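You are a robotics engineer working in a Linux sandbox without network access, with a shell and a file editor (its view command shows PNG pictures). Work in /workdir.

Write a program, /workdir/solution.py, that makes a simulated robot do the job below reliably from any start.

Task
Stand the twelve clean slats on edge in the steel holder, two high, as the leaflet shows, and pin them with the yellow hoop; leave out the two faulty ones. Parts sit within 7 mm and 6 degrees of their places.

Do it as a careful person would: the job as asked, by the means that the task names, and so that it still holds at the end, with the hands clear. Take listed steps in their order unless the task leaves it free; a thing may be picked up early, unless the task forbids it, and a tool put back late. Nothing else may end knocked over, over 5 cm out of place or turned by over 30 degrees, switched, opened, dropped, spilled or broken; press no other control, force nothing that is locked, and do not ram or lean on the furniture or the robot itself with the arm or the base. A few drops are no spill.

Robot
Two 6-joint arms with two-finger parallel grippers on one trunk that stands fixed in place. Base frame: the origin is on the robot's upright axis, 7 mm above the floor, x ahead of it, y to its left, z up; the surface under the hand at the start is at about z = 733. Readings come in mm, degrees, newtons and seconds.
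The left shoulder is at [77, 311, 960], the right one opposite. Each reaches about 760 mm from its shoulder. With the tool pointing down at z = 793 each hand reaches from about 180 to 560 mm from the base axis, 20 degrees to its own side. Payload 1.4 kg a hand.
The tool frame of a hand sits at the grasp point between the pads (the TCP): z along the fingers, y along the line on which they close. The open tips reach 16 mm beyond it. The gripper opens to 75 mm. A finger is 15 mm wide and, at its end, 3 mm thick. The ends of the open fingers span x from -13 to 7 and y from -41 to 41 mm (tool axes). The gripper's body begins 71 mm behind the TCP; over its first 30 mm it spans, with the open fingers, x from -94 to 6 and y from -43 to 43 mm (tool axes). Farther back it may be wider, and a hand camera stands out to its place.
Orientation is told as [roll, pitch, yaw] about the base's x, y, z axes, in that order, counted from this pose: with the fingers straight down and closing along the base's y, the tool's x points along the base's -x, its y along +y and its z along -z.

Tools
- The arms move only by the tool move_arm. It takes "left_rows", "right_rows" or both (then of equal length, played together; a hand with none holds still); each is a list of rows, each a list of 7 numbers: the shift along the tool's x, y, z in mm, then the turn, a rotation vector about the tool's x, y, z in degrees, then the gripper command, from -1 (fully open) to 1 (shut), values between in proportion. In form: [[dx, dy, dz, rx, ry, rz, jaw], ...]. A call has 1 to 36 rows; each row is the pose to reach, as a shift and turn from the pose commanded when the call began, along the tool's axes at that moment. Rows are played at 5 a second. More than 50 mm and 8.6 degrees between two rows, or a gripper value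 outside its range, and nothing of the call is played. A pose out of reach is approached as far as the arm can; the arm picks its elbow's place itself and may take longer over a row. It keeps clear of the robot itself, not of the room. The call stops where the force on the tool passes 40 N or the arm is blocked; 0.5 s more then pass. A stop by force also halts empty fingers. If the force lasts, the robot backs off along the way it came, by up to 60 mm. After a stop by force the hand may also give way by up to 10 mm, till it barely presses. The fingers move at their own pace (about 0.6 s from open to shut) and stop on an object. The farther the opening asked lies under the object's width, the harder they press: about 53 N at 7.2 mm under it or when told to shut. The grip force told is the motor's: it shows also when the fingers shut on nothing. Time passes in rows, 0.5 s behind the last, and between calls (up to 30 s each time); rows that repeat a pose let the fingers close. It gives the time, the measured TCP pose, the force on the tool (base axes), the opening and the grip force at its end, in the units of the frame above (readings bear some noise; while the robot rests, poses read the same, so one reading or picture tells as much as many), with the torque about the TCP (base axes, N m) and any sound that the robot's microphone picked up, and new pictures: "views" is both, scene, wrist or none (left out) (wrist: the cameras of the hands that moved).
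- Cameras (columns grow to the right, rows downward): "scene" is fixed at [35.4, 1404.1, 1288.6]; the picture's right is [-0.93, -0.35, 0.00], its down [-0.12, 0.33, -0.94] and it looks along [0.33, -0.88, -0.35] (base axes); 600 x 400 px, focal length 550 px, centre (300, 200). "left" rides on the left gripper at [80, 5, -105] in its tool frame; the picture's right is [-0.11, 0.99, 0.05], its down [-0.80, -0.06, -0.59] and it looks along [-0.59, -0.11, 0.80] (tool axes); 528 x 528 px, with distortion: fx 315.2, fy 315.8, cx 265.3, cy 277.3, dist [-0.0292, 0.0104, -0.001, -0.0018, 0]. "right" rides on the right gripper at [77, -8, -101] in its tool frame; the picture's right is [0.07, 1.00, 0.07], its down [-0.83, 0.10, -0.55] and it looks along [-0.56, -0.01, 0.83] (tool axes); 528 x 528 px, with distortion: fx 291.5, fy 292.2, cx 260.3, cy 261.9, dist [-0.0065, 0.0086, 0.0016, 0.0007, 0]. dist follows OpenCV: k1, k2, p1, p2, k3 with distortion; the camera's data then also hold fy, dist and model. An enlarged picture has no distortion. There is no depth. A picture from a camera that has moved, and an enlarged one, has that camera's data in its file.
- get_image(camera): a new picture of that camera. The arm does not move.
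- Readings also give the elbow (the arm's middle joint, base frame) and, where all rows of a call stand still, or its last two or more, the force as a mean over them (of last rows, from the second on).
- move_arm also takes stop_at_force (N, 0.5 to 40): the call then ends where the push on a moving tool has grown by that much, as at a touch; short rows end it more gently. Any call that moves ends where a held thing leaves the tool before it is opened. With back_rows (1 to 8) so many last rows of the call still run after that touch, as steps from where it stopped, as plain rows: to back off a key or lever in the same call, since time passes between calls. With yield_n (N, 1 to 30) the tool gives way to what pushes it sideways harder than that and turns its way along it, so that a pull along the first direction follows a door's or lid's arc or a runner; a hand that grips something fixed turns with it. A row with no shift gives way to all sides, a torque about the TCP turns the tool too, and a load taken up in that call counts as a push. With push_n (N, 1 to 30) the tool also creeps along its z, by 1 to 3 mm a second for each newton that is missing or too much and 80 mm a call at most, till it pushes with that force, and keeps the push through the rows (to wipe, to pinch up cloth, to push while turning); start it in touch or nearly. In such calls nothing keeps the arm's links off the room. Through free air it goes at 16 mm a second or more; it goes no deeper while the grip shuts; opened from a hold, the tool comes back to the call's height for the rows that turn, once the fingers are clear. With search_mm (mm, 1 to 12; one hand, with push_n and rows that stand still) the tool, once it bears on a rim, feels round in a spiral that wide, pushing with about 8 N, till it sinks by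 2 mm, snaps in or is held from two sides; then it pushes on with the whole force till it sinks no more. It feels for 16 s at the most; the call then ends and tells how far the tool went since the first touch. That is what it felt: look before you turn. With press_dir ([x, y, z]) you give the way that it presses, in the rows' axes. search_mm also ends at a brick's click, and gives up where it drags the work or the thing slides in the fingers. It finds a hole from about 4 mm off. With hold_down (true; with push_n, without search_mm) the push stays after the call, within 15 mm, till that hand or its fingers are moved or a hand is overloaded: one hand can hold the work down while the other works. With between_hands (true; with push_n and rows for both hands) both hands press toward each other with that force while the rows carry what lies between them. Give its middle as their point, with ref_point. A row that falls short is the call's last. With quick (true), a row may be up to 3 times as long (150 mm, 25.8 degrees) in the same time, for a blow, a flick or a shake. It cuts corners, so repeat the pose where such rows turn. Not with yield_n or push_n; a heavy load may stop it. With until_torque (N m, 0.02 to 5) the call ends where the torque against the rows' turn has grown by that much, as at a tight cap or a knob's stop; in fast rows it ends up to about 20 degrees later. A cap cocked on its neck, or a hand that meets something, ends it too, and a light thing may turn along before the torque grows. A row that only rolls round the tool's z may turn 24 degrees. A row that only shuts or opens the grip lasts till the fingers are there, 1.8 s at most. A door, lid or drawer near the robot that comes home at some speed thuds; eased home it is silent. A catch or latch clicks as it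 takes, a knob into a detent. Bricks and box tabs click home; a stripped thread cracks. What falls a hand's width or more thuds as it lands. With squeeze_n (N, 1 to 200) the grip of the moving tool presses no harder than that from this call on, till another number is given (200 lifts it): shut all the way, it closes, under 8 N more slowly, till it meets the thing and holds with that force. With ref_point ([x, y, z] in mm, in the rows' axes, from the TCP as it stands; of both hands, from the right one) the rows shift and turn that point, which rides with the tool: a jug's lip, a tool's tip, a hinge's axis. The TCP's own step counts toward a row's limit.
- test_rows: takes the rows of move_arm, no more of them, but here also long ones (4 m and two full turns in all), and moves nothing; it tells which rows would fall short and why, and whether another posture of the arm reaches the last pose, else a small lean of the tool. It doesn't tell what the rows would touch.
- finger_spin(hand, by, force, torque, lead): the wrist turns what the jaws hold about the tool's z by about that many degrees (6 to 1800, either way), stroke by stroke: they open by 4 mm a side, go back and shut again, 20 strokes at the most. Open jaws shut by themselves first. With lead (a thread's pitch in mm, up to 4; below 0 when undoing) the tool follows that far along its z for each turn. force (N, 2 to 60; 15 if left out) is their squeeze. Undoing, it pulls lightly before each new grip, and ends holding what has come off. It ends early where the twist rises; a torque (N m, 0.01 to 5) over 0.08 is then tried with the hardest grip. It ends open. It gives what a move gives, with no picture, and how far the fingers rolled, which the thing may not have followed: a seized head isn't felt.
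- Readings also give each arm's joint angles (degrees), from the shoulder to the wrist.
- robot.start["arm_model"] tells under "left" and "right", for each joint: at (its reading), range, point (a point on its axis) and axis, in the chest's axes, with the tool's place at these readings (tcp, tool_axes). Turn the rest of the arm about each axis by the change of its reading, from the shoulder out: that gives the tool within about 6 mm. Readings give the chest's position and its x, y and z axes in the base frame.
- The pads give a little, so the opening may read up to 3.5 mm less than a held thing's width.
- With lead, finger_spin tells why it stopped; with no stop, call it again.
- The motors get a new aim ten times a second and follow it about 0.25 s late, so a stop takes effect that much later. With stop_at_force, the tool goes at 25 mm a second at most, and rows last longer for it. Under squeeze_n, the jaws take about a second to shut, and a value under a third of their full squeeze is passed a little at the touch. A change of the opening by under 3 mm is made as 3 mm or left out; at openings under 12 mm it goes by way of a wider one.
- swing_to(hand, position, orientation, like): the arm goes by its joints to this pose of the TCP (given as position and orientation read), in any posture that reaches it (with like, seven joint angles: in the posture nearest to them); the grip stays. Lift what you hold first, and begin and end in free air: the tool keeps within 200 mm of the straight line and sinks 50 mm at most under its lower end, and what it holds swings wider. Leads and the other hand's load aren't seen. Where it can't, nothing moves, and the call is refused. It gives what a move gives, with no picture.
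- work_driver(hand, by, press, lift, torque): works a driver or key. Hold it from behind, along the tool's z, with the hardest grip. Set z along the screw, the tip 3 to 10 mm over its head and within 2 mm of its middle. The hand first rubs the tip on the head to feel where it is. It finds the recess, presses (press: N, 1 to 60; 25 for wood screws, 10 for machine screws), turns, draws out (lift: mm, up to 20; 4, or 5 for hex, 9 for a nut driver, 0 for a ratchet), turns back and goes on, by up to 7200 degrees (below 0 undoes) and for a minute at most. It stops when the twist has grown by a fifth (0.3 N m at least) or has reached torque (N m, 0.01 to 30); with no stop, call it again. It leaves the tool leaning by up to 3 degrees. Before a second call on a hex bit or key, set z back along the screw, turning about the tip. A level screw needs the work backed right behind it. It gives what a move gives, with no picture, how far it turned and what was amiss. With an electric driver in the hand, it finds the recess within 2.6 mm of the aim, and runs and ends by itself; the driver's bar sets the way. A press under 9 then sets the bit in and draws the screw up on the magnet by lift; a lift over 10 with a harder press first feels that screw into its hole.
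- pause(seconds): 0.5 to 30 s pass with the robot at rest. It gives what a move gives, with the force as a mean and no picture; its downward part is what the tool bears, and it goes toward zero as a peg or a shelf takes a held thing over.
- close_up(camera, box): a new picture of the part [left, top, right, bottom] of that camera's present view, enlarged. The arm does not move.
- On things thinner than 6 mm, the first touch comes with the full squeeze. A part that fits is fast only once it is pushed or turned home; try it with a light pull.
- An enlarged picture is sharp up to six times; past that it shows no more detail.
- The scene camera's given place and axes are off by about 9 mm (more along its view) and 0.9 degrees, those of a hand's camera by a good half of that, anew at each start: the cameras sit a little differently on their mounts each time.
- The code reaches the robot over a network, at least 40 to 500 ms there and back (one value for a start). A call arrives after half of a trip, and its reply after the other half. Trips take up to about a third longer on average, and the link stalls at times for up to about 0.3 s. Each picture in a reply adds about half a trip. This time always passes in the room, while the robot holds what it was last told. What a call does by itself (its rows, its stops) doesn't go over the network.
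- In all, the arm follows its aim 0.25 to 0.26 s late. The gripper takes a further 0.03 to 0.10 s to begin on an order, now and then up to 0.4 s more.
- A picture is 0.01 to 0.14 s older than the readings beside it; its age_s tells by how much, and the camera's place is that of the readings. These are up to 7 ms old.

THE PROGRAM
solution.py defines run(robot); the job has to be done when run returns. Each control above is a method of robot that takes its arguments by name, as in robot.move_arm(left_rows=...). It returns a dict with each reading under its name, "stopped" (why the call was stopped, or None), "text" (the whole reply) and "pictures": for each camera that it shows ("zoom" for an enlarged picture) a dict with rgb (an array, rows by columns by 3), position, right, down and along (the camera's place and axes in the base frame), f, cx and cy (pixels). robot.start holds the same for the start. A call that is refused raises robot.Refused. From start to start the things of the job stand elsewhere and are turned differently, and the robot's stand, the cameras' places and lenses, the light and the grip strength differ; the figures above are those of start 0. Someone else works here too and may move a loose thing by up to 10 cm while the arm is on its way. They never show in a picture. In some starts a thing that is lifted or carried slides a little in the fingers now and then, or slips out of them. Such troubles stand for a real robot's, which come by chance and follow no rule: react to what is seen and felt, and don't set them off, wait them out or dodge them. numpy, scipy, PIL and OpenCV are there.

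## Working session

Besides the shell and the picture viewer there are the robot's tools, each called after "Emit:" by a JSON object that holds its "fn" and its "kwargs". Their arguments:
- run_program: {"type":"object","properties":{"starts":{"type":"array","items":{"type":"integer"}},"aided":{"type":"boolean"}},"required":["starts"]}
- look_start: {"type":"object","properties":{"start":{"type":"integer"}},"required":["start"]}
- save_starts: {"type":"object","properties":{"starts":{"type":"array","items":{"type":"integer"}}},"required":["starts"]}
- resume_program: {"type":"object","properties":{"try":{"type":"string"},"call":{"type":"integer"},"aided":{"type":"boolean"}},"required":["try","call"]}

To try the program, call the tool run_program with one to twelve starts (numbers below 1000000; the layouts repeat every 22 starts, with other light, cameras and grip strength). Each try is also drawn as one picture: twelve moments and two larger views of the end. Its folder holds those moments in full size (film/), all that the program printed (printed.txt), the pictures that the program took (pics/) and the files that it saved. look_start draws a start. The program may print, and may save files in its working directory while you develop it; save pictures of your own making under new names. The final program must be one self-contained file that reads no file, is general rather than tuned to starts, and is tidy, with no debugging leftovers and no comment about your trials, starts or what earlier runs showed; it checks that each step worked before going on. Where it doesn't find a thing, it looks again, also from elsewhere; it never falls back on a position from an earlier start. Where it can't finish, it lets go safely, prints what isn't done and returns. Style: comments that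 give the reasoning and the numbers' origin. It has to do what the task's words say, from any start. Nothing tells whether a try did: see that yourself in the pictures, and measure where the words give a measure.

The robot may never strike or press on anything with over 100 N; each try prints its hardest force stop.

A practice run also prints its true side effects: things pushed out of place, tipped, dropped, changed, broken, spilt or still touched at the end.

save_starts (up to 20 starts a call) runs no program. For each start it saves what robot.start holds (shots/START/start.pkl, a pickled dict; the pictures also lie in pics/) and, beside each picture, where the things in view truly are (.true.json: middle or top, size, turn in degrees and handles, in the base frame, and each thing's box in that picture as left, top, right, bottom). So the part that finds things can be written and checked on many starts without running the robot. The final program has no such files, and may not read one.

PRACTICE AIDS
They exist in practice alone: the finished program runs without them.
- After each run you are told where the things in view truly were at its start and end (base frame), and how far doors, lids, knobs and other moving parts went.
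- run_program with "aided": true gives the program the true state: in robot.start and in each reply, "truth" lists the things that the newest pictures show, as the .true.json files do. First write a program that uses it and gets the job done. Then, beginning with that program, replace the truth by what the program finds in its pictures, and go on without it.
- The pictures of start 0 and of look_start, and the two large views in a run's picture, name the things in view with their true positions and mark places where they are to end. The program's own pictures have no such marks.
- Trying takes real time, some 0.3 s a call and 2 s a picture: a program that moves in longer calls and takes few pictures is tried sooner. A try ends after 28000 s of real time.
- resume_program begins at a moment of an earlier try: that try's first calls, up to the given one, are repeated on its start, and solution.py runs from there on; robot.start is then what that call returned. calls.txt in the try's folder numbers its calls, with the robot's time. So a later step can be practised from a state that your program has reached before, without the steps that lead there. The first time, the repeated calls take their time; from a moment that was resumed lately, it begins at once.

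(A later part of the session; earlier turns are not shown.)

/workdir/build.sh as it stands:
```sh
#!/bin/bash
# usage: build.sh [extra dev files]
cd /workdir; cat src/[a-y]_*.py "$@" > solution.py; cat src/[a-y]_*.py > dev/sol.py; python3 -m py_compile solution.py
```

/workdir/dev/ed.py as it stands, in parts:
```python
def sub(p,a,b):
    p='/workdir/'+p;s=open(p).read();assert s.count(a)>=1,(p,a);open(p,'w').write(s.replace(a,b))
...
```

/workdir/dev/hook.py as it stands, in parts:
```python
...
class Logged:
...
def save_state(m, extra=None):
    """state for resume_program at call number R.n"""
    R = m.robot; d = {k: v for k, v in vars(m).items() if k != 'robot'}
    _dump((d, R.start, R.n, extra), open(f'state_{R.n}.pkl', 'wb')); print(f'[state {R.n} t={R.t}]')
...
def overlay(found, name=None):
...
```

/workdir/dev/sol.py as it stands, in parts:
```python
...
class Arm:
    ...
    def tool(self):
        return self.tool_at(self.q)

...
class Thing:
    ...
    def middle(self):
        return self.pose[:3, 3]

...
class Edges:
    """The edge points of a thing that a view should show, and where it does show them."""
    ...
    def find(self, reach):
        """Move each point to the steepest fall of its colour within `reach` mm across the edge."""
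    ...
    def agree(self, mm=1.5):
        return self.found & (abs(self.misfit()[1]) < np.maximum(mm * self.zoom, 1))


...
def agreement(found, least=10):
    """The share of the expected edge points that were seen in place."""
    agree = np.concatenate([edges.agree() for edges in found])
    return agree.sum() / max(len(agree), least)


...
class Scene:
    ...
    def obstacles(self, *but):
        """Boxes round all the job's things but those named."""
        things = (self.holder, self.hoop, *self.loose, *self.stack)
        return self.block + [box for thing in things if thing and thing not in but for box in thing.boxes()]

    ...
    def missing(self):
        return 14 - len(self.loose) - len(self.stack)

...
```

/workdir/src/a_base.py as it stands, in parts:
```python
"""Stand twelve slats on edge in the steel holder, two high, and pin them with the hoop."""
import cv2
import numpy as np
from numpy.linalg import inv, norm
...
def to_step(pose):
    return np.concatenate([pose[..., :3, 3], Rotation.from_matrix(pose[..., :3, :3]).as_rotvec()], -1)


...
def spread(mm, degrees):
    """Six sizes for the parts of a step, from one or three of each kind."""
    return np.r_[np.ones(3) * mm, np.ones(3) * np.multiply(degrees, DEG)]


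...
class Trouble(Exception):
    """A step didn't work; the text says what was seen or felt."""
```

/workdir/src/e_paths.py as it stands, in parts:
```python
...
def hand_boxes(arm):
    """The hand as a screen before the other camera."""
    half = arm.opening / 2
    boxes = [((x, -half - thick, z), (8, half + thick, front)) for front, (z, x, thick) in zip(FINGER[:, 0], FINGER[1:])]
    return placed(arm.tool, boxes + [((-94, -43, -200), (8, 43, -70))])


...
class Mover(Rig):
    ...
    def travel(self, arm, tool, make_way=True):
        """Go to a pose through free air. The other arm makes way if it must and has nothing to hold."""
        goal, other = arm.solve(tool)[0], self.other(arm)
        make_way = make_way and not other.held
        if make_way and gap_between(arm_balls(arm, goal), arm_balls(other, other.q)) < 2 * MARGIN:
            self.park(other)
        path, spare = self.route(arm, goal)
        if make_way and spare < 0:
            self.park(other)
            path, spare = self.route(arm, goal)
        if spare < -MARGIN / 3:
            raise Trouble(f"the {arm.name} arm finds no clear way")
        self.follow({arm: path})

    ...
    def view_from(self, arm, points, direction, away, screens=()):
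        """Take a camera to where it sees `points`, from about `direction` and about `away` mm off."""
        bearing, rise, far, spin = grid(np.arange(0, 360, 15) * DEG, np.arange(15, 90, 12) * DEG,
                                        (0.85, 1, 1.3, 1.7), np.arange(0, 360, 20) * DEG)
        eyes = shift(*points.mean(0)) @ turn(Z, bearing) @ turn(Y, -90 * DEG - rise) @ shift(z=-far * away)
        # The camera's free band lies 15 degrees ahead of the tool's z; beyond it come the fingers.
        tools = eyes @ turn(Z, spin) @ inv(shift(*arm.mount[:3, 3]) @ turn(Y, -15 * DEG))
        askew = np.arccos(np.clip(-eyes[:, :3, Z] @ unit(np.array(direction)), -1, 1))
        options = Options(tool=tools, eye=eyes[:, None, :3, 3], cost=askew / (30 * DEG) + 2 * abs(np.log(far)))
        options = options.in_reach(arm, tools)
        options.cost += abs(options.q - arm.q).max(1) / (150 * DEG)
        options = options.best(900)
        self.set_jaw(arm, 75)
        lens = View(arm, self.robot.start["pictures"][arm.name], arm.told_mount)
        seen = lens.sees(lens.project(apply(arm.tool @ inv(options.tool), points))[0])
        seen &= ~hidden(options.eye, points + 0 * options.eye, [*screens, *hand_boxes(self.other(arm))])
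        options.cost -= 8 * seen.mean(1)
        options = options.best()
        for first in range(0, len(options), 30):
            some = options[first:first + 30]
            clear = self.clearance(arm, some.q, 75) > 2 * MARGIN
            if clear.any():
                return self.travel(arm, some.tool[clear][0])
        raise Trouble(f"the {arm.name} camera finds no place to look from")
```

```bash
cd /workdir && cat src/h_rake.py src/i_hoop.py src/j_job.py; cat dev/hook.py dev/fake.py dev/fk.sh dev/r3.py dev/ed.py
```

```text
# ---------------------------------------------------------------------------
# Slats out of a grip's reach: a hand held flat reaches some 150 mm farther, hooks its
# fingertips over the far edge and rakes them in.
# ---------------------------------------------------------------------------

RAKE_STEP, RAKE_STEPS = 14.0, 12
# Pitch, roll, and how far the tips pass the far edge. Beyond 44 degrees of pitch the hand lies on
# its side, or its camera would touch the bench. Short of the edge the tips drag by friction alone:
# the pads (roll 0) slip by about 15 % of the way, the fingers' backs by 75 %.
RAKE_HANDS = np.array([(35, 0, 9), (38, 0, -15), (44, 0, -22), (44, 0, -35)]
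                      + [(pitch, side * 85, hook) for side in (1, -1)
                         for pitch, hook in ((45, 9), (55, 9), (62, 9), (65, 5), (63, -3), (60, -15))])


class Raker(Stacker):

    def strokes(self, arm, pose, boxes):
        """All strokes by which the arm can rake a slat that lies at `pose`, and where each leaves it."""
        k, foot = self.scene.scale, arm.base[:3, 3]
        side = -np.sign(apply(inv(pose), foot)[Y])          # of the far edge
        along, slant = grid(np.array([-125, -90, -50, 50, 90, 125]) * k, np.array([-90, -55, -28, 0, 28, 55, 90]) * DEG)
        # Pulled near one end, a slat follows like a trailer: its other end hardly moves sideways.
        ahead, across = RAKE_STEP * np.sin(slant), -RAKE_STEP * side * np.cos(slant)
        swing = across * (1 - 0.3 * abs(np.sin(slant))) / (along + np.sign(along) * LENGTH / 2 * k)
        step = shift(along + ahead, across) @ turn(Z, swing) @ shift(-along)
        poses = np.array([pose @ np.linalg.matrix_power(step, n) for n in range(RAKE_STEPS + 1)])
        pitch, roll, hook = RAKE_HANDS.T[..., None, None]
        tips = (poses @ shift(along, side * (WIDTH / 2 * k + hook), THICK / 2 * k - 2))[..., :3, 3]
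        outward = unit((tips - foot) * [1, 1, 0])
        tools = (shift(*np.moveaxis(tips, -1, 0)) @ turn(Z, np.arctan2(outward[..., Y], outward[..., X]))
                 @ turn(Y, -pitch * DEG) @ turn(Z, roll * DEG) @ DOWN @ shift(z=2 - TIP_Z))
        room = distance(apply(poses, Slat.edges[0][::2] * k), boxes).min(-1)
        good = (arm.solve(tools)[1] > 1) & (room >= min(8, room[0, 0] - 1.5))
        good &= (outward * poses[..., :3, Y]).sum(-1) * side > 0.45
        slip = np.where(hook > 0, 0, np.where(roll == 0, 0.15, 0.75))
        good &= np.where(hook > 0, abs(slant) < 60 * DEG,
                         slip * abs(across) * np.arange(RAKE_STEPS + 1)[:, None] < WIDTH * k + hook - 4)
        good = np.logical_and.accumulate(good, 1)
        hand = hand_balls(arm, 0)
        good[good] = gap(moved(tools[good], hand[hand[:, Z] < -25]), boxes + self.scene.bench()) > 3
        effort = np.where(np.logical_and.accumulate(good, 1), pitch / 100 + (9 - hook) / 40 + 4 * slip, np.inf)
        steps, stroke = np.nonzero(np.isfinite(effort.min(0)))
        return Options(poses=np.swapaxes(poses, 0, 1)[stroke], pose=poses[steps, stroke], steps=steps,
                       tools=tools[effort.argmin(0)[steps, stroke], :, stroke],
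                       cost=0.6 + steps / 30 + effort.min(0)[steps, stroke] + abs(slant[stroke]) / 2)[steps > 0]

    def plan_raking(self, giver, slat, places, most):
        """A list of at `most` so many (arm, stroke) that get a slat into the giver's reach, or None."""
        along = np.array([-115, -75, -35]) * self.scene.scale
        along = along[(abs(along[:, None] - places.along) > 52).any(1)][:2]
        flip, along, pitch = grid((0, np.pi), along, np.array([20, 35]) * DEG)
        grips = turn(Z, flip) @ grip_pose(along, pitch, 0)
        boxes = [box for box in self.scene.obstacles(slat) if norm(box[0][:3, 3] - slat.middle) < 600]

        def stretch(poses):
            """How long the arm would have to be for the easiest grip. It is 516 mm long."""
            tools = poses[:, None] @ grips
            q = giver.solve(tools)[0]
            short = norm((giver.tool_at(q) - tools)[..., :3, 3], axis=-1)
            beyond = np.maximum(abs(q - giver.errors[0]) - LIMITS[1] + 4 * DEG, 0)[..., 3:].sum(-1) / DEG
            return (short + 516 * np.cos((q[..., 2] - STRAIGHT) / 2) + 3 * beyond).min(1)

        plans = [(0.0, 0.0, slat.pose, [])]
        for _ in range(most):
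            longer = []
            for _, cost, pose, before in plans:
                for arm in self.arms:
                    strokes = self.strokes(arm, pose, boxes)
                    rank = cost + strokes.cost + np.maximum(stretch(strokes.pose) - 460, 0) / 15
                    longer += [(rank[i], cost + strokes.cost[i], strokes.pose[i], before + [(arm, strokes[i])])
                               for i in np.argsort(rank)[:60]]
            plans = []
            for plan in sorted(longer, key=lambda plan: plan[0]):       # keep the best that differ
                if len(plans) < 10 and all(abs(apply(plan[2] - kept[2], SLAT_POINTS)).max() > 25 for kept in plans):
                    plans.append(plan)
            for _, _, pose, plan in plans[:5]:
                if stretch(pose[None]) < 490 and self.pair_up(giver, self.pick_options(giver, slat, pose), places):
                    return plan
        return None

    def bring_nearer(self, giver, slat, places):
        """Do the next step that brings a slat into the giver's reach, if there is one."""
        scene = self.scene
        plan = self.plan_raking(giver, slat, places, 2)
        if not plan:
            loose, scene.loose = scene.loose, [slat]
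            plan = self.plan_raking(giver, slat, places, 5)
            scene.loose = loose
            if not plan:
                return False
            swept = [box for _, stroke in plan for pose in stroke.poses[stroke.steps::-2]
                     for box in Slat(pose, scene.scale).boxes()]
            for other in loose:
                if other is not slat and gap(moved(other.pose, other.balls * scene.scale), swept) < 10:
                    return self.set_aside(giver, other, swept)
        self.rake(plan[0][0], slat, plan[0][1])
        return True

    def set_aside(self, arm, slat, swept):
        """Lay a slat as near by as it can be while well clear of the boxes `swept`."""
        scene = self.scene
        x, y, angle = grid(np.arange(-100, 41, 20), np.arange(-300, 301, 20), np.arange(-30, 31, 15) * DEG)
        poses = shift(x, y) @ slat.pose @ turn(Z, angle)
        balls = moved(poses, slat.balls * scene.scale)
        # No slat starts nearer to the bench's front edge than 200 mm before the holder; it's at 290.
        good = (gap(balls, scene.obstacles(slat)) > 25) & (apply(inv(scene.holder.pose), balls[..., :3])[..., X].min(1) > -215)
        good &= (gap(balls + [0, 0, 60, 0], TRUNK) > 15) & (gap(balls, swept) > 25)
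        cost = np.hypot(x, y) + 150 * abs(angle) + 400 * lack(gap(balls, swept), 70)
        home = slat.pose
        if not self.shift_slat(arm, slat, Options(pose=poses, cost=cost)[good].best(150).pose):
            return False
        scene.borrowed.append((slat.flaw, home))
        return True

    def shift_slat(self, arm, slat, poses):
        """Carry a slat to the first of the poses that the arm can lay it at, if there is one."""
        picks = self.pick_options(arm, slat, slat.pose)
        for pose in poses:
            tools = pose @ inv(slat.pose) @ picks.tool
            ways = picks[:].in_reach(arm, tools, tools @ shift(z=-50))
            ways = ways[gap(lower_balls(arm, ways.q, 60), self.scene.obstacles(slat) + TRUNK) > 3].best()
            if len(ways):
                tool = pose @ inv(slat.pose) @ ways.tool[0]
                self.pick(arm, slat, ways[0])
                self.lay_down(arm, tool, pose)
                return True
        return False

    def lay_down(self, arm, tool, pose):
        slat = arm.held
        self.travel(arm, shift(z=12) @ tool @ shift(z=-25))
        self.line(arm, tool, mm=10, touching=True)
        self.grip(arm, arm.opening + 12)
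        arm.held, slat.pose, slat.lying = None, pose, True
        self.scene.loose.append(slat)
        self.line(arm, tool @ shift(z=-50))
        self.find_again(arm, slat)

    def rake(self, arm, slat, stroke):
        tools = stroke.tools[:stroke.steps + 1]
        press = np.array([0, 0, -3.0])      # about twice the slat's weight keeps the fingers on the edge
        self.set_jaw(arm, 0)
        self.travel(arm, shift(z=22) @ tools[0] @ shift(z=-25))
        self.line(arm, shift(z=12) @ tools[0])
        self.line(arm, tools[0], force=press)
        self.line(arm, *tools[1:], mm=8, force=press + 2 * unit(tools[-1, :3, 3] - tools[0, :3, 3]))
        slat.pose = stroke.pose
        self.line(arm, shift(z=18) @ tools[-1], shift(z=30) @ tools[-1] @ shift(z=-20), touching=True)
        self.find_again(arm, slat)

    def find_again(self, arm, slat):
        """Look for a slat that has been moved to about its pose."""
        scene = self.scene
        self.view_from(arm, apply(slat.pose, SLAT_POINTS * 1.3), (-0.3, 0, 1), 300, scene.obstacles(*scene.loose))
        view = self.look(arm)
        scene.loose.remove(slat)
        scene.update_slats([view])
        if scene.missing():
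            self.look_again(arm)


# ---------------------------------------------------------------------------
# The hoop
# ---------------------------------------------------------------------------

class Pinner(Raker):

    def hoop_place(self, lift):
        """The hoop's pose with its legs' ends `lift` mm over the holes."""
        return self.scene.holder.pose @ shift(z=(BEARER_Z + LEG_LENGTH) * self.scene.scale + lift)

    def hoop_grips(self, arm):
        """Grips on the sleeve, from any side of it, with which the arm reaches the whole way."""
        scene = self.scene
        along, pitch, roll = grid((0, -20), np.arange(0, 61, 5) * DEG, np.arange(-60, 61, 5) * DEG)
        grip = turn(X, roll) @ shift(along) @ turn(Y, -pitch) @ DOWN @ shift(z=-4)
        over = self.hoop_place(125)
        poses = (scene.hoop.pose, shift(z=60) @ scene.hoop.pose, self.offset(0, 130, 0) @ over,
                 self.offset(0, -25, -15) @ over, self.offset(0, -25, 0) @ self.hoop_place(-25))
        options = Options(grip=grip, cost=pitch ** 2 + roll ** 2 + abs(along) / 100)
        options = options.in_reach(arm, *[pose @ grip for pose in poses])
        balls = lower_balls(arm, options.q, 45)
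        return options[(gap(balls, scene.obstacles(scene.hoop)) > 10) & (gap(balls[:, -1:], scene.obstacles()) > 8)].best()

    def measure_hoop(self, arm, directions):
        """Views of the hoop by the arm that doesn't handle it."""
        hoop, views = self.scene.hoop, []
        for direction in directions:
            points = apply(hoop.pose, hoop.balls[:, :3] * hoop.scale * 1.1)
            self.view_from(arm, points, direction, 270, self.scene.obstacles(hoop))
            views.append(self.look(arm, points))
        return views

    def pin(self):
        scene, arm, eye, hoop, k = self.scene, self.left, self.right, self.scene.hoop, self.scene.scale
        fit(hoop, self.measure_hoop(arm, [(-0.5, 1, 1), (-1, 0.2, 1)]), spread((5, 8, 2), (3, 1, 1)),
            screens=scene.obstacles(hoop))
        tool = hoop.pose @ self.hoop_grips(arm).grip[0]
        self.set_jaw(arm, 45)
        self.travel(arm, tool @ shift(z=-50))
        self.settle(arm, tool, (3, 1.5, 2), tool, 4)
        self.shut_on(arm, 2 * SLEEVE_RADIUS)
        arm.held, arm.in_hand = hoop, inv(arm.tool) @ hoop.pose
        arm.in_hand[Y, 3] = 0
        self.line(arm, shift(z=60) @ tool, mm=8, touching=True)
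        self.park(eye)
        grip, over = inv(arm.in_hand), self.hoop_place(125)
        self.line(arm, shift(z=over[Z, 3] - hoop.middle[Z]) @ tool, self.offset(0, 110, 0) @ over @ grip,
                  self.offset(0, -25, -10) @ over @ grip, self.offset(0, -12, 0) @ self.hoop_place(15) @ grip)
        self.settle(arm, self.offset(0, -3, 0) @ self.hoop_place(8) @ grip, 3)
        hoop.pose = arm.tool @ arm.in_hand
        views = self.measure_hoop(eye, [(-1, -0.8, 0.7), (0.3, -1, 0.7)])
        fit(scene.holder, views, spread((2, 2, 0.1), (0.01, 0.01, 0.3)), (3, 2), hoop.boxes())
        self.measure_held(arm, views)
        grip = inv(arm.in_hand)
        self.settle(arm, self.hoop_place(4) @ grip, (1, 1, 2), scene.holder.pose)
        print('miss', to_step(inv(self.hoop_place(4) @ shift(z=-150)) @ arm.tool @ arm.in_hand @ shift(z=-150)) / spread(1, 1))
        self.line(arm, self.hoop_place(-12) @ grip, mm=4, touching=True)
        print('miss', to_step(inv(self.hoop_place(0) @ shift(z=-150)) @ arm.tool @ arm.in_hand @ shift(z=-150)) / spread(1, 1))
        self.line(arm, self.hoop_place(-30) @ grip, mm=5, touching=True)
        print('miss', to_step(inv(self.hoop_place(0) @ shift(z=-150)) @ arm.tool @ arm.in_hand @ shift(z=-150)) / spread(1, 1))
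        hoop.pose = arm.tool @ arm.in_hand
        self.grip(arm, 45)
        arm.held = None
        self.line(arm, arm.tool @ shift(z=-50))
        self.look(eye)


# ---------------------------------------------------------------------------
# The job
# ---------------------------------------------------------------------------

class Job(Pinner):

    def clean_slats(self):
        """Knots cover 15 % of a faulty slat's top and stain 40 %; a clean one shows under 1 %."""
        return [slat for slat in self.scene.loose if slat.flaw < 0.05]

    def choose(self):
        """The giving arm, the slat, and how to pick it up and place it; or None after raking one nearer.

        Each hand fills the three places of a layer that are nearer to it, with slats from the other side.
        """
        scene, index = self.scene, len(self.scene.stack)
        for giver in self.arms[::-1] if index % 6 < 3 else self.arms:
            places = self.place_options(self.other(giver), index)
            aside = {slat: (apply(inv(scene.holder.pose), slat.middle)[Y] - 80) * giver.side
                     for slat in self.clean_slats()}
            own = [slat for slat in aside if aside[slat] > 0 and len(places)]
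            pairs = {slat: self.pair_up(giver, self.pick_options(giver, slat, slat.pose), places) for slat in own}
            # Near ones first: that clears the bench under the way of the others.
            costs = {slat: pair[0].cost + pair[1].cost + aside[slat] / 100 for slat, pair in pairs.items() if pair}
            if costs:
                slat = min(costs, key=costs.get)
                return giver, slat, *pairs[slat]
            for slat in sorted(own, key=lambda slat: norm(slat.middle - giver.base[:3, 3])):
                if self.bring_nearer(giver, slat, places):
                    return None
        raise Trouble("no clean slat is within reach")

    def add_slat(self):
        for _ in range(15):
            chosen = self.choose()
            if chosen:
                giver, slat, pick, place = chosen
                self.pick(giver, slat, pick)
                self.hand_over(giver, place.grip)
                self.place(self.other(giver), place)
                return self.true_up(len(self.scene.stack) - 1)
        raise Trouble("raking brings no slat within reach")

    def put_back(self):
        """Return the faulty slats that had to make way."""
        scene = self.scene
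        while scene.borrowed:
            share, home = scene.borrowed[-1]
            faulty = [slat for slat in scene.loose if slat not in self.clean_slats()]
            if share > 0.05 and faulty:
                slat = min(faulty, key=lambda slat: norm(slat.middle - home[:3, 3]))
                arm = min(self.arms, key=lambda arm: norm(arm.base[:3, 3] - home[:3, 3]))
                self.shift_slat(arm, slat, [home, home @ turn(Z, np.pi)])
            scene.borrowed.pop()


def run(robot):
    job = Job(robot, Scene())
    job.survey()
    while len(job.scene.stack) < 12:
        job.add_slat()
    job.pin()
    job.put_back()
    for arm in job.arms:
        job.park(arm)

# ---- dev hooks ----
import pickle as _pk, time as _time, os as _os, traceback as _tb
np.set_printoptions(precision=1, suppress=True, linewidth=200)
class Logged:
    def __init__(s, robot, keep=False):
        s.robot = robot; s.start = robot.start; s.Refused = robot.Refused; s.log = [('start', {}, robot.start)]; s.keep = keep; s.n = 0; s.truth = None; s.t = 0
    def __getattr__(s, name):
        if name.startswith('__'): raise AttributeError(name)
        def f(**k):
            s.n += 1
            try: r = getattr(s.robot, name)(**k)
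            except s.robot.Refused as e:
                print('REFUSED', s.n, name, str(e)[:200]); raise
            if s.keep: s.log.append((name, k, r))
            if r.get('pictures') and r.get('truth') is not None: s.truth = r['truth']
            s.t = r.get('time', s.t)
            if r.get('stopped'): print('STOP', s.n, r['stopped'])
            if name not in ('get_image', 'close_up'):
              for l in r['text'].split('\n'):
                if l.strip() and not l.startswith(('left_', 'right_', 'time', 'chest')) and 'allow a turn' not in l and 'of its own' not in l: print('   >', s.n, l[:200])
            return r
        return f
    def save(s): _pk.dump(s.log, open('log.pkl', 'wb'))
def save_state(m, extra=None):
    """state for resume_program at call number R.n"""
    R = m.robot; d = {k: v for k, v in vars(m).items() if k != 'robot'}
    _dump((d, R.start, R.n, extra), open(f'state_{R.n}.pkl', 'wb')); print(f'[state {R.n} t={R.t}]')
class _P(_pk.Pickler):
    def persistent_id(s, o):
        return o.__name__ if isinstance(o, type) and globals().get(o.__name__) is o and o.__module__ == Arm.__module__ else None
class _U(_pk.Unpickler):
    def persistent_load(s, n): return globals()[n]
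def _dump(o, f): _P(f).dump(o); f.close()
def _load(p): return _U(open(p, 'rb')).load()
def load_state(cls, robot, path):
    d, start, n, extra = _load(path)
    R = Logged(robot) if robot else type('R', (), {})()
    R.start = start; R.n = n
    m = cls.__new__(cls); vars(m).update(d); m.robot = R
    return m, extra
def overlay(found, name=None):
    ims = {}
    for e in found:
        im = ims.setdefault(id(e.view), np.ascontiguousarray(e.view.rgb[..., ::-1] * (0.75 + .25 * e.view.clear[..., None])).astype(np.uint8))
        if not len(e.local): continue
        for p, f, a in zip(e.view.project(apply(e.thing.pose, e.local))[0], e.found, e.agree()):
            cv2.circle(im, tuple(int(v) for v in np.clip(p * 16, -1e5, 1e5)), 28, (0, 255, 0) if a else (0, 255, 255) if f else (0, 0, 255), -1, cv2.LINE_AA, 4)
    ims = list(ims.values())
    if name:
        for i, im in enumerate(ims): cv2.imwrite(f'{name}_{i}.jpg', im)
    return ims
# offline planning check with perfect motion and perception
import re,sys,pickle,time
exec(open('/workdir/dev/sol.py').read()+open('/workdir/dev/hook.py').read())
from lay import layout
class Fake(Job):
    minclear=99;moves=0
    def follow(s,paths,mm=36,force=None,touching=False):
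        for arm,p in paths.items():
            if mm>30:
                c=s.clearance(arm,p);s.minclear=min(s.minclear,c.min())
                if c.min()<5:s.out.append(f'!{c[0]:.0f}/{c.min():.0f}/{c[-1]:.0f}')
            q=p[-1];arm.motors=q-arm.errors[0]-arm.sag(q);arm.told_tool=chain(arm.told_base,arm.motors)[-1];s.moves+=1
            if not arm.held:arm.opening=37.5*(1-arm.jaw)
    def grip(s,arm,o):s.set_jaw(arm,o);arm.opening=o
    def shut_on(s,arm,w):s.set_jaw(arm,0);arm.opening=w*s.scene.scale
    def look(s,arm,around=None):
        v=View(arm,s.robot.start['pictures'][arm.name],arm.told_mount);v.clear[:]=0;return v
    def measure_held(s,arm,views):arm.held.pose=arm.tool@arm.in_hand;return True
    def inspect(s,i):
        sl=s.scene.stack[i];s.view_from(s.right,apply(sl.pose,SLAT_POINTS),(-.2,-1,1),270,s.scene.fixtures());return to_step(inv(s.slot(i))@sl.pose@inv(ON_EDGE))
    def push(s,i,*a):Job.push(s,i,*a);s.scene.stack[i].pose=s.slot(i)@ON_EDGE;s.out.append('push')
    def find_again(s,arm,slat):s.view_from(arm,apply(slat.pose,SLAT_POINTS*1.3),(-.3,0,1),300)
    def rake(s,arm,slat,st):s.out.append(f'R{arm.name[0]}{st.steps}');Job.rake(s,arm,slat,st)
    def pick(s,arm,slat,w):s.out.append(f'[{arm.name[0]}{w.along:.0f}s{w.spare:.0f}');Job.pick(s,arm,slat,w)
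    def lay_down(s,arm,t,p):s.out.append(f'lay{norm(p[:3,3]-arm.held.middle):.0f}]');Job.lay_down(s,arm,t,p)
    def place(s,arm,w):s.out.append(f'{w.along:.0f}]');Job.place(s,arm,w)
def make(n,seed=0):
    rng=np.random.default_rng(n+seed*100)
    class R:start=pickle.load(open(f'/workdir/shots/{n}/start.pkl','rb'))
    j=Fake(R,Scene());sc=j.scene;H,k,sl=layout(n);D=shift(rng.normal()*8*(seed>0));H=D@H;j.out=[]
    for a in j.arms:a.errors[0,3:]=rng.normal(size=3)*2.5*DEG*(seed>0)
    sc.scale=k;sc.bench_z=H[2,3];sc.holder=Holder(H,k);sc.hoop=Hoop(H@shift(0,199*k,160*k),k);sc.block=placed(sc.hoop.pose,[BLOCK_BOX],k)
    for t in sl:
        s=Slat(D@shift(*t['centre'])@turn(Z,t['yaw']*DEG),k);s.flaw=0 if 'clean' in t['name'] else .2;sc.loose.append(s)
    return j
if __name__=='__main__':
  seed=int(sys.argv[1])
  for n in map(int,sys.argv[2:]):
    j=make(n,seed);t=time.time();res='ok'
    try:
        for a in j.arms:j.park(a)
        while len(j.scene.stack)<12:j.add_slat()
        j.pin();j.put_back()
    except Trouble as e:res=f'TROUBLE {len(j.scene.stack)} {e} @'+'>'.join(f.name for f in _tb.extract_tb(e.__traceback__)[1:])
    except Exception:res=_tb.format_exc()[-500:]
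    print(n,res,f'{time.time()-t:.0f}s mv{j.moves} clr{j.minclear:.0f}',re.sub(r'\[[lr]-?[0-5]?\ds\d\d+ -?[0-5]?\d\] ?','.',' '.join(j.out)),flush=True)
#!/bin/bash
cd /workdir; cat src/[a-y]_*.py > dev/sol.py; cd dev; export OMP_NUM_THREADS=1 OPENBLAS_NUM_THREADS=1; (python3 fake.py $1 $(seq 0 10) > /tmp/f1 & python3 fake.py $1 $(seq 11 21) > /tmp/f2; wait); grep -hv '^miss' /tmp/f1 /tmp/f2
def run(robot):
    m,_=load_state(Job,robot,'/workdir/runs/011_start0/state_67.pkl');sc=m.scene;k=sc.scale;R=m.robot
    def tr(s):
        R.get_image(camera='right');t=min([t for t in R.truth if 'slat' in t['name']],key=lambda t:norm(t['centre']+np.array([9.5,-1,-2])-s.middle));return t['centre'],t['yaw'],t['tilt'],t['foot_top_z']
    def upd(s):
        t=tr(s);s.pose=shift(*(t[0]+np.array([9.5,-1,-2])))@turn(Z,t[1]%180*DEG);return t[:2]
    arm=m.right
    s=min(sc.loose,key=lambda s:norm(s.middle[:2]-[640,-150]));print(s.middle,upd(s))
    for a,y,pitch,roll,w,P,ang,d in[(-70,0,42,0,0,4,180,40),(-110,0,42,0,0,4,90,20),(-70,15,60,90,18,4,0,40),(-70,15,60,90,18,4,180,40),(-110,15,60,90,18,4,90,20),(-70,0,60,90,0,8,0,40),(-70,0,45,25,0,4,180,40),(-70,0,48,45,0,4,0,40)]:
      try:
        m.set_jaw(arm,w)
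        p=apply(s.pose,(a,y,9.5*k));b=np.arctan2(p[1]+300,p[0]-60)
        T=turn(Z,b)@turn(Y,-pitch*DEG)@turn(Z,roll*DEG)@DOWN
        if w:
            fb=apply(T,[(0,w/2,16),(0,-w/2,16)]);T=shift(*(p-fb[fb[:,2].argmax()]))@T
        else:
            fb=moved(T,finger_balls(0));i=np.argmin(fb[:,2]-fb[:,3]);T=shift(*(p-fb[i,:3]+[0,0,fb[i,3]]))@T
        m.travel(arm,shift(z=25)@T);m.settle(arm,shift(z=3)@T,2,tries=3);F=np.array([0,0,-P]);m.line(arm,T,force=F);t0=arm.tool
        v=s.pose[:3,:3]@[np.cos(ang*DEG),np.sin(ang*DEG),0]*d;p0=s.pose
        m.line(arm,shift(*v)@T,mm=8,force=F+unit(v)*.5*(P+1));t1=arm.tool
        r=upd(s);m.line(arm,shift(z=30)@t1)
        print(a,pitch,roll,w,P,'z',(t0[2,3]-T[2,3]).round(1),(t1[2,3]-T[2,3]).round(1),'v',v,'hand',(t1-t0)[:3,3],'slat pt',apply(s.pose,(a,y,0))-apply(p0,(a,y,0)),r)
      except Trouble as e:print(e)
def sub(p,a,b):
    p='/workdir/'+p;s=open(p).read();assert s.count(a)>=1,(p,a);open(p,'w').write(s.replace(a,b))
def between(p,a,b,new):
    p='/workdir/'+p;s=open(p).read();i=s.index(a);j=s.index(b,i+1) if b else len(s);open(p,'w').write(s[:i]+new+s[j:])
```

View /workdir/start0/pics/000_scene.png

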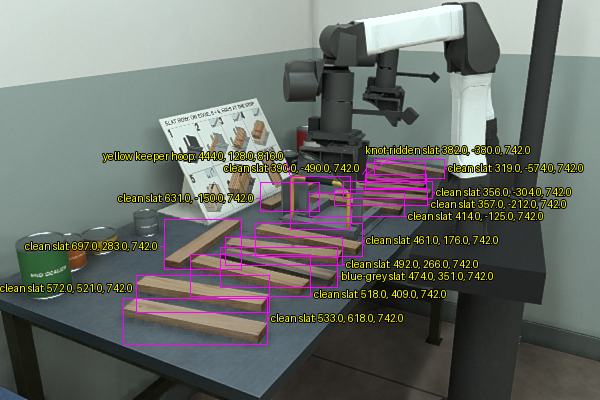

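```bash
cd /workdir && cat dev/r2.py dev/c6.py dev/mont.py dev/lay.py; ls runs/014_start0 runs/011_start0 start0/pics; nproc; free -g
```

```text
_mh=Stacker.measure_held
def mh(self,arm):
    a=arm.in_hand;f=_mh(self,arm);d=to_step(arm.in_hand@inv(a))/spread(1,1)
    print('  held',arm.name,self.robot.n,'d',d,'agree',[(int(e.agree().sum()),len(e.found)) for e in f],'open',arm.opening);overlay(f,f'ov{self.robot.n:04d}');return f
Stacker.measure_held=mh
def cycle(m):
    sc=m.scene;i=len(sc.stack);taker=m.left if i%6<3 else m.right;giver=m.other(taker)
    places=m.place_options(taker,i)
    for slat in sorted([s for s in sc.loose if s.flaw<.05],key=lambda s:norm(s.middle-sc.holder.middle)):
        if apply(inv(sc.holder.pose),slat.middle)[1]*giver.side<0:continue
        pr=m.pair_up(giver,m.pick_options(giver,slat),places)
        if pr:break
    a,b=pr
    print(i,giver.name,slat.middle,'pick',a.along,round(a.pitch/DEG),a.spare.round(1),'place',b.along,round(b.pitch/DEG),round(b.lean/DEG),b.out.round(1),b.spare.round(1))
    m.pick(giver,slat,a);m.hand_over(giver,b.grip);m.place(taker,b);m.park(m.left)
    def chk():
        m.set_jaw(m.right,75);m.view_from(m.right,apply(slat.pose,slat.balls[:,:3]*sc.scale),(-.3,-1,1),260,sc.fixtures())
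        f=fit(slat,[m.look(m.right)],spread((10,.5,10),(.3,3,.3)),screens=sc.fixtures());overlay(f,f'ov{m.robot.n:04d}')
        print('  seen',to_step(inv(m.slot(i))@slat.pose@inv(ON_EDGE))/spread(1,1),agreement(f).round(2),[(t['centre'],t['yaw'],t['tilt']) for t in m.robot.truth if t['centre'][2]>770 and 'slat' in t['name']][-12:])
    chk();m.close_up_row(i);chk();m.park(m.right);save_state(m)
def run(robot):
    R=Logged(robot);m=Stacker(R,Scene())
    try:
        survey(m);save_state(m)
        for i in range(4):cycle(m)
    except Exception:_tb.print_exc()
from fake import *
def top(j,extra=()):
    im=np.full((500,900,3),255,np.uint8);f=lambda P:np.c_[450-P[:,1]/2,500-P[:,0]/2].astype(np.int32)
    for b,c in[(b,(0,0,0)) for b in j.scene.obstacles()+TRUNK]+[(b,(0,0,255)) for b in extra]:
        cv2.polylines(im,[cv2.convexHull(f(apply(b[0],corners(-b[1],b[1]))))],True,c)
    return im
if __name__=='__main__':
  ims=[]
  for n in (3,16):
    j=make(n);sc=j.scene
    for a in j.arms:j.park(a)
    while len(sc.stack)<8:j.add_slat()
    s=min(j.clean_slats(),key=lambda s:s.middle[1]);pl=j.place_options(j.left,8)
    L=sc.loose;sc.loose=[s];p=j.plan_raking(j.right,s,pl,5);sc.loose=L
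    print(n,p and [(a.name,st.steps) for a,st in p]);ims.append(top(j,[b for a,st in p or [] for b in Slat(st.pose,sc.scale).boxes()]))
  cv2.imwrite('../m.png',np.hstack(ims))
import sys,glob,cv2,numpy as np,os
def mont(files,out,cols=4,size=400):
    ims=[]
    for f in files:
        im=cv2.imread(f) if isinstance(f,str) else f
        k=size/max(im.shape[:2]);im=cv2.resize(im,None,fx=k,fy=k,interpolation=cv2.INTER_AREA if k<1 else cv2.INTER_CUBIC)
        c=np.zeros((size,size,3),np.uint8);c[:im.shape[0],:im.shape[1]]=im[:size,:size]
        if isinstance(f,str):cv2.putText(c,os.path.basename(f)[:-4],(3,size-6),0,.5,(0,255,255),1)
        ims.append(c)
    while len(ims)%cols:ims.append(ims[0]*0)
    cv2.imwrite(out,np.vstack([np.hstack(ims[i:i+cols]) for i in range(0,len(ims),cols)]))
if __name__=='__main__':
    mont(sys.argv[3:],'/workdir/m.png',int(sys.argv[1]),int(sys.argv[2]))
from kin import *
import json
def layout(s):
    T={}
    for c in ['scene','left','right']:
        for t in json.load(open(f'/workdir/shots/{s}/pics/000_{c}.true.json'))['things']:T[(t['name'],tuple(t['centre']))]=t
    T=list(T.values());sl=[t for t in T if 'slat' in t['name']];hp=[t for t in T if 'hoop' in t['name']][0];k=sl[0]['size'][0]/300
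    H=T_(rv([0,0,np.radians(hp['yaw']+90)]),[*hp['centre'][:2],sl[0]['centre'][2]-9.5*k])@shift(0,-199*k,0)
    return H,k,sl
runs/011_start0:
calls.txt
film
film.png
ov0078_0.jpg
ov0078_1.jpg
ov0087_0.jpg
ov0087_1.jpg
ov0092_0.jpg
ov0092_1.jpg
ov0102_0.jpg
ov0110_0.jpg
ov0121_0.jpg
ov0121_1.jpg
ov0128_0.jpg
ov0128_1.jpg
ov0133_0.jpg
ov0133_1.jpg
ov0145_0.jpg
ov0151_0.jpg
ov0162_0.jpg
ov0162_1.jpg
ov0170_0.jpg
ov0170_1.jpg
ov0175_0.jpg
ov0175_1.jpg
ov0187_0.jpg
ov0193_0.jpg
ov0204_0.jpg
ov0204_1.jpg
ov0213_0.jpg
ov0213_1.jpg
ov0218_0.jpg
ov0218_1.jpg
ov0230_0.jpg
ov0239_0.jpg
pics
printed.txt
solution.py
state_111.pkl
state_152.pkl
state_194.pkl
state_240.pkl
state_67.pkl

runs/014_start0:
calls.txt
film
film.png
pics
printed.txt
solution.py

start0/pics:
000_left.json
000_left.png
000_right.json
000_right.png
000_scene.json
000_scene.png
2
               total        used        free      shared  buff/cache   available
Mem:               3           0           3           0           0           3
Swap:              0           0           0
```

```bash
cd /workdir && cat > /tmp/e.py <<'EOF'
import sys;sys.path.insert(0,'/workdir/dev')
from ed import *
sub('src/e_paths.py','''            raise Trouble(f"the {arm.name} arm finds no clear way")''','''            raise NoWay(f"the {arm.name} arm finds no clear way")''')
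sub('src/e_paths.py','''            if clear.any():
                return self.travel(arm, some.tool[clear][0])
        raise Trouble(f"the {arm.name} camera''','''            if clear.any():
                with suppress(NoWay):
                    return self.travel(arm, some.tool[clear][0])
        raise NoWay(f"the {arm.name} camera''')
sub('src/a_base.py','''import cv2
''','''from contextlib import suppress

import cv2
''')
sub('src/a_base.py','''    """A step didn't work; the text says what was seen or felt."""
''','''    """A step didn't work; the text says what was seen or felt."""


class NoWay(Trouble):
    """No move was found, and none was made."""
''')
EOF
python3 /tmp/e.py
cat > dev/log.py <<'EOF'
# ---- dev logging ----
def _wrap(cls, name, before=None, after=None):
    f = getattr(cls, name)
    def g(self, *a, **k):
        b = before(self, *a, **k) if before else None
        r = f(self, *a, **k)
        if after: after(self, r, b, *a, **k)
        return r
    setattr(cls, name, g)
def _p(m, *a): print(f'{m.robot.n:4d} {m.robot.t:5.0f}', *a)
_fit = fit; _last = []
def fit(*a, **k):
    r = _fit(*a, **k); _last[:] = r; return r
def _ov(m, tag): overlay(_last, f'ov{m.robot.n:04d}{tag}')
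def _mh(m, r, b, arm, views, *a, **k):
    f = [Edges(v, arm.held, m.scene.obstacles(arm.held) + hand_boxes(arm)).find(2) for v in views]
    _p(m, '  held', arm.name, r, to_step(arm.in_hand @ inv(b)) / spread(1, 1), [(int(e.agree().sum()), len(e.found)) for e in f], 'open', arm.opening)
    overlay(f, f'ov{m.robot.n:04d}h')
_wrap(Surveyor, 'measure_held', lambda m, arm, views, *a, **k: arm.in_hand, _mh)
_wrap(Stacker, 'pick', lambda m, arm, slat, way: _p(m, 'pick', arm.name, slat.middle, 'along', way.along.round(), 'spare', way.spare.round(1)))
_wrap(Stacker, 'place', lambda m, arm, way: _p(m, ' place', len(m.scene.stack), arm.name, 'along', way.along.round(), 'out', way.out.round(1), 'spare', way.spare.round(1)))
_wrap(Stacker, 'push', lambda m, *a: _p(m, '  push', *a))
_wrap(Stacker, 'inspect', None, lambda m, r, b, i: (_p(m, '  seen', i, r / spread(1, 1), round(agreement(_last), 2)), _ov(m, 'i')))
_wrap(Raker, 'rake', lambda m, arm, slat, st: _p(m, 'rake', arm.name, slat.middle, '->', st.pose[:3, 3], st.steps))
_wrap(Raker, 'lay_down', lambda m, arm, tool, pose: _p(m, ' lay', pose[:3, 3]))
_wrap(Scene, 'update_slats', lambda s, v: list(s.loose), lambda s, r, b, v: print('           update gone', [x.middle[:2] for x in b if x not in s.loose], 'new', [(x.middle[:2], round(x.flaw, 2)) for x in s.loose if x not in b], 'missing', s.missing()))
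_wrap(Surveyor, 'survey', None, lambda m, r, b: (_p(m, 'survey k', round(m.scene.scale, 3), 'z', round(m.scene.bench_z, 1), 'n', len(m.scene.loose), 'flaws', sorted(round(s.flaw, 2) for s in m.scene.loose)[-3:], 'holder', m.scene.holder and m.scene.holder.middle, 'hoop', m.scene.hoop and m.scene.hoop.middle), save_state(m)))
_wrap(Job, 'add_slat', None, lambda m, r, b: save_state(m))
_run = run
def run(robot):
    t = _time.time()
    try: _run(Logged(robot))
    except Exception: print(_tb.format_exc()[-1500:])
    print('real', round(_time.time() - t), 'cpu', round(_time.process_time()))
EOF
./build.sh dev/hook.py dev/log.py
```

```text
(no output)
```

Emit:
{"fn": "run_program", "kwargs": {"starts": [0,1], "aided": true}}

```text
start 0: the program ran to its end; ended at 621 s after 337 calls; force stops 0; side effects: none; picture: runs/015_start0/film.png
truly, at the start (base frame, mm): clean slat middle [461.0, 176.0, 742.0], turned -7.0 degrees; clean slat middle [492.0, 266.0, 742.0], turned 3.0 degrees; clean slat middle [518.0, 409.0, 742.0], turned -7.0 degrees; clean slat middle [572.0, 521.0, 742.0], turned 2.0 degrees; clean slat middle [533.0, 618.0, 742.0], turned 1.0 degrees; clean slat middle [414.0, -125.0, 742.0], turned -5.0 degrees; clean slat middle [357.0, -212.0, 742.0], turned 7.0 degrees; clean slat middle [356.0, -304.0, 742.0], turned -3.0 degrees; clean slat middle [390.0, -490.0, 742.0], turned -24.0 degrees; clean slat middle [319.0, -574.0, 742.0], turned -15.0 degrees; clean slat middle [697.0, 283.0, 742.0], turned -93.0 degrees; clean slat middle [631.0, -150.0, 742.0], turned 79.0 degrees; yellow keeper hoop middle [444.0, 128.0, 816.0], turned -99.0 degrees; blue-grey slat middle [474.0, 351.0, 742.0], turned -8.0 degrees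; knot-ridden slat middle [382.0, -380.0, 742.0], turned -9.0 degrees
truly, at the end (base frame, mm): clean slat middle [461.0, 176.0, 742.0], turned -7.0 degrees; clean slat middle [425.0, -7.0, 784.0], turned -9.0 degrees; clean slat middle [423.0, -25.0, 784.0], turned -9.0 degrees; clean slat middle [420.0, -43.0, 784.0], turned -9.0 degrees; clean slat middle [425.0, -7.0, 827.0], turned -9.0 degrees; clean slat middle [434.0, 47.0, 784.0], turned -9.0 degrees; clean slat middle [431.0, 29.0, 784.0], turned -9.0 degrees; clean slat middle [428.0, 11.0, 784.0], turned -9.0 degrees; clean slat middle [434.0, 47.0, 827.0], turned -9.0 degrees; clean slat middle [431.0, 29.0, 827.0], turned -9.0 degrees; clean slat middle [697.0, 283.0, 742.0], turned -93.0 degrees; clean slat middle [428.0, 11.0, 827.0], turned -9.0 degrees; yellow keeper hoop middle [444.0, 128.0, 816.0], turned -99.0 degrees; knot-ridden slat middle [382.0, -380.0, 742.0], turned -9.0 degrees; slat row leaflet middle [806.0, -74.0, 874.0], turned -102.0 degrees; blue-grey slat middle [474.0, 351.0, 742.0], turned -8.0 degrees
 -0.1 -0.1] 0.62
[state 201 t=370.0]
 201   370 pick left [580.2 521.7 740. ] along -38.0 spare 47.2
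 210   392   held left True [ 1.9  0.   0.3 -0.1  6.9  0. ] [(28, 28)] open 42.2
 214   398  place 5 right along 10.0 out 0.0 spare 44.3
 218   408   held right True [-2.2 -0.2  0.9  0.   0.1  0.1] [(45, 69)] open 17.5
 226   421   seen 5 [-0.5 -0.6 -0.3  0.1 -0.1 -0.2] 0.9
[state 226 t=421.4]
 226   421 pick right [ 400.7 -491.8  740. ] along 29.0 spare 41.5
 236   439   held right True [ 2.  -0.   1.   0.  -2.4  0. ] [(34, 36)] open 42.7
 241   446  place 6 left along -19.0 out 0.0 spare 39.4
 244   452   held left True [-0.1  0.  -0.1  0.   0.1 -0. ] [(47, 70)] open 17.5
 252   462   seen 6 [ 0.6  0.7 -0.1  0.   0.   0. ] 0.52
[state 252 t=462.4]
 252   462 pick right [ 329.1 -576.2  740. ] along 19.0 spare 127.2
 261   479   held right True [ 0.6  0.  -0.6 -0.  -0.1 -0. ] [(34, 36)] open 42.7
 267   487  place 7 left along -29.0 out 0.0 spare 39.4
 270   493   held left True [ 3.6  0.  -1.4  0.  -0.  -0. ] [(49, 72)] open 17.5
 278   508   seen 7 [-0.6  0.2 -0.1  0.  -0.  -0.1] 0.45
[state 278 t=507.9]
 278   508 rake right [ 641.6 -150.4  740. ] -> [ 616.1 -144.6  740. ] 3
           update gone [] new [(array([ 613.6, -144.2]), 0.0)] missing 0
 285   522 pick right [ 613.6 -144.2  740. ] along -38.0 spare 54.2
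 294   540   held right True [-1.4 -0.  -0.3  0.  -0.   0. ] [(31, 33)] open 42.5
 298   547  place 8 left along 10.0 out 0.0 spare 51.8
 301   555   held left True [ 1.4  0.  -1.1  0.  -0.2 -0. ] [(50, 68)] open 17.5
 310   565   seen 8 [ 0.4  0.7  0.   0.  -0.  -0. ] 0.45
[state 310 t=565.0]
 310   565 pick left [541.  618.6 740. ] along -38.0 spare 204.7
 320   590   held left True [ 2.6  0.  -1.8 -0.2 -0.1  0.1] [(36, 38)] open 42.5
 324   596  place 9 right along 10.0 out 0.0 spare 60.4
 328   607   held right True [-2.8 -0.1  0.3  0.  -0.2  0. ] [(41, 69)] open 17.8
 337   621   seen 9 [-0.3 -0.1 -0.2  0.   0.   0. ] 0.43
[state 337 t=620.9]
Traceback (most recent call last):
  File "solution.py", line 1769, in run
    try: _run(Logged(robot))
         ~~~~^^^^^^^^^^^^^^^
  File "solution.py", line 1681, in run
    job.add_slat()
    ~~~~~~~~~~~~^^
  File "solution.py", line 1743, in g
    r = f(self, *a, **k)
  File "solution.py", line 1655, in add_slat
    chosen = self.choose()
  File "solution.py", line 1651, in choose
    raise Trouble("no clean slat is within reach")
<run_path>.Trouble: no clean slat is within reach

real 495 cpu 28

start 1: the program ran to its end; ended at 848 s after 464 calls; force stops 0; side effects: none; picture: runs/015_start1/film.png
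truly, at the start (base frame, mm): clean slat middle [450.0, 266.0, 745.0], turned 6.0 degrees; clean slat middle [386.0, 355.0, 745.0], turned 6.0 degrees; clean slat middle [379.0, 503.0, 745.0], turned 2.0 degrees; clean slat middle [414.0, 595.0, 745.0], turned 12.0 degrees; clean slat middle [449.0, 711.0, 745.0], turned 174.0 degrees; clean slat middle [481.0, -85.0, 745.0], turned 3.0 degrees; clean slat middle [448.0, -157.0, 745.0], turned 7.0 degrees; clean slat middle [501.0, -244.0, 745.0], turned 5.0 degrees; clean slat middle [478.0, -387.0, 745.0], turned 5.0 degrees; clean slat middle [464.0, -501.0, 745.0], turned 3.0 degrees; clean slat middle [683.0, 524.0, 745.0], turned -70.0 degrees; clean slat middle [696.0, -185.0, 745.0], turned -92.0 degrees; yellow keeper hoop middle [444.0, 200.0, 822.0], turned -86.0 degrees; blue-grey slat middle [425.0, 424.0, 745.0], turned 5.0 degrees; knot-ridden slat middle [491.0, -310.0, 745.0], turned 3.0 degrees
truly, at the end (base frame, mm): clean slat middle [455.0, 24.0, 789.0], turned 4.0 degrees; clean slat middle [453.0, 63.0, 834.0], turned 4.0 degrees; clean slat middle [454.0, 44.0, 834.0], turned -176.0 degrees; clean slat middle [449.0, 121.0, 789.0], turned 4.0 degrees; clean slat middle [450.0, 101.0, 789.0], turned 4.0 degrees; clean slat middle [452.0, 82.0, 789.0], turned 4.0 degrees; clean slat middle [449.0, 121.0, 834.0], turned 4.0 degrees; clean slat middle [450.0, 101.0, 834.0], turned 4.0 degrees; clean slat middle [455.0, 25.0, 834.0], turned -176.0 degrees; clean slat middle [452.0, 82.0, 834.0], turned -176.0 degrees; yellow keeper hoop middle [457.0, 7.0, 823.0], turned -86.0 degrees; blue-grey slat middle [421.0, 422.0, 745.0], turned 4.0 degrees; knot-ridden slat middle [498.0, -309.0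, 745.0], turned 3.0 degrees
83   507   seen 7 [-1.4  1.3  0.2 -0.  -0.1 -0.1] 0.47
[state 283 t=507.3]
 283   507 pick right [ 482.1 -311.5  746.2] along 0.0 spare 97.3
 289   519  lay [ 482.1 -431.5  746.2]
           update gone [] new [(array([ 480.9, -431.9]), 0.18)] missing 0
 295   529 rake right [ 687.6 -186.8  746.2] -> [ 626.3 -174.   746.2] 6
           update gone [] new [(array([ 621.3, -177.7]), 0.0)] missing 0
 302   542 pick right [ 621.3 -177.7  746.2] along -40.0 spare 60.4
 312   559   held right True [ 3.1 -0.  -0.9  0.   0.   0. ] [(29, 29)] open 44.6
 317   566  place 8 left along 10.0 out 0.0 spare 59.2
 320   575   held left True [-1.5  0.   2.1 -0.   0.2 -0. ] [(63, 68)] open 18.7
 329   586   seen 8 [-1.8 -0.8 -0.2  0.   0.  -0. ] 0.45
[state 329 t=586.2]
 329   586 pick left [408.3 596.4 746.2] along 20.0 spare 55.2
 338   607   held left True [ 1.6  0.  -1.8 -0.  -0.1 -0. ] [(33, 38)] open 44.6
 343   614  place 9 right along -30.0 out 0.0 spare 70.5
 347   624   held right True [-0.9  0.   0.1  0.   0.1 -0.1] [(57, 71)] open 18.7
 355   636   seen 9 [-1.7 -0.6 -0.1 -0.   0.   0.1] 0.71
[state 355 t=636.5]
 355   636 pick left [443.4 712.2 746.2] along -40.0 spare 177.0
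 365   660   held left True [ 2.1  0.  -1.2 -0.   3.4 -0. ] [(30, 32)] open 44.6
 370   667  place 10 right along 10.0 out 0.0 spare 76.5
 374   678   held right True [-2.2 -0.3  0.3  0.  -0.4  0.1] [(62, 71)] open 18.7
 384   691   seen 10 [-1.5 -0.6 -0.1  0.   0.   0. ] 0.46
[state 384 t=691.4]
 384   691 rake left [677.4 523.5 746.2] -> [602.6 472.8 746.2] 12
           update gone [] new [(array([595.6, 473.4]), 0.0)] missing 0
 391   710 pick left [595.6 473.4 746.2] along 40.0 spare 14.6
 401   733   held left True [ 1.4  0.1  2.3  0.1 -7.4  0. ] [(27, 29)] open 44.6
 405   739  place 11 right along -10.0 out 0.0 spare 86.2
 409   750   held right True [-1.4 -0.1  1.8  0.1 -0.5  0. ] [(61, 71)] open 18.7
 417   762   seen 11 [-1.5 -2.1 -0.1 -0.   0.   0. ] 0.7
 417   762   push 11 (0, -9.5, -16.0) 1 2.5
 424   776   seen 11 [-1.7 -0.3 -0.3 -0.   0.   0.1] 0.7
[state 424 t=776.0]
 443   811   held left True [ 1.3 -0.4  0.9  0.1 -2.1 -0.2] [(100, 108), (107, 108)] open 17.6
miss [ 0.3  0.4  1.2  0.1 -0.2 -0. ]
miss [ -0.1  -1.6 -10.5  -0.3   0.   -0. ]
miss [ -0.2  -1.6 -24.8  -0.4   0.1   0.1]
 450   820 pick right [ 480.9 -431.9  746.2] along 0.0 spare 203.9
 456   830  lay [ 482.1 -311.5  746.2]
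           update gone [] new [(array([ 488.7, -310.3]), 0.18)] missing 0
real 656 cpu 33
```

```bash
cd /workdir; ls runs | tail -3
```

```text
014_start0
015_start0
015_start1
```

View /workdir/runs/015_start1/film.png

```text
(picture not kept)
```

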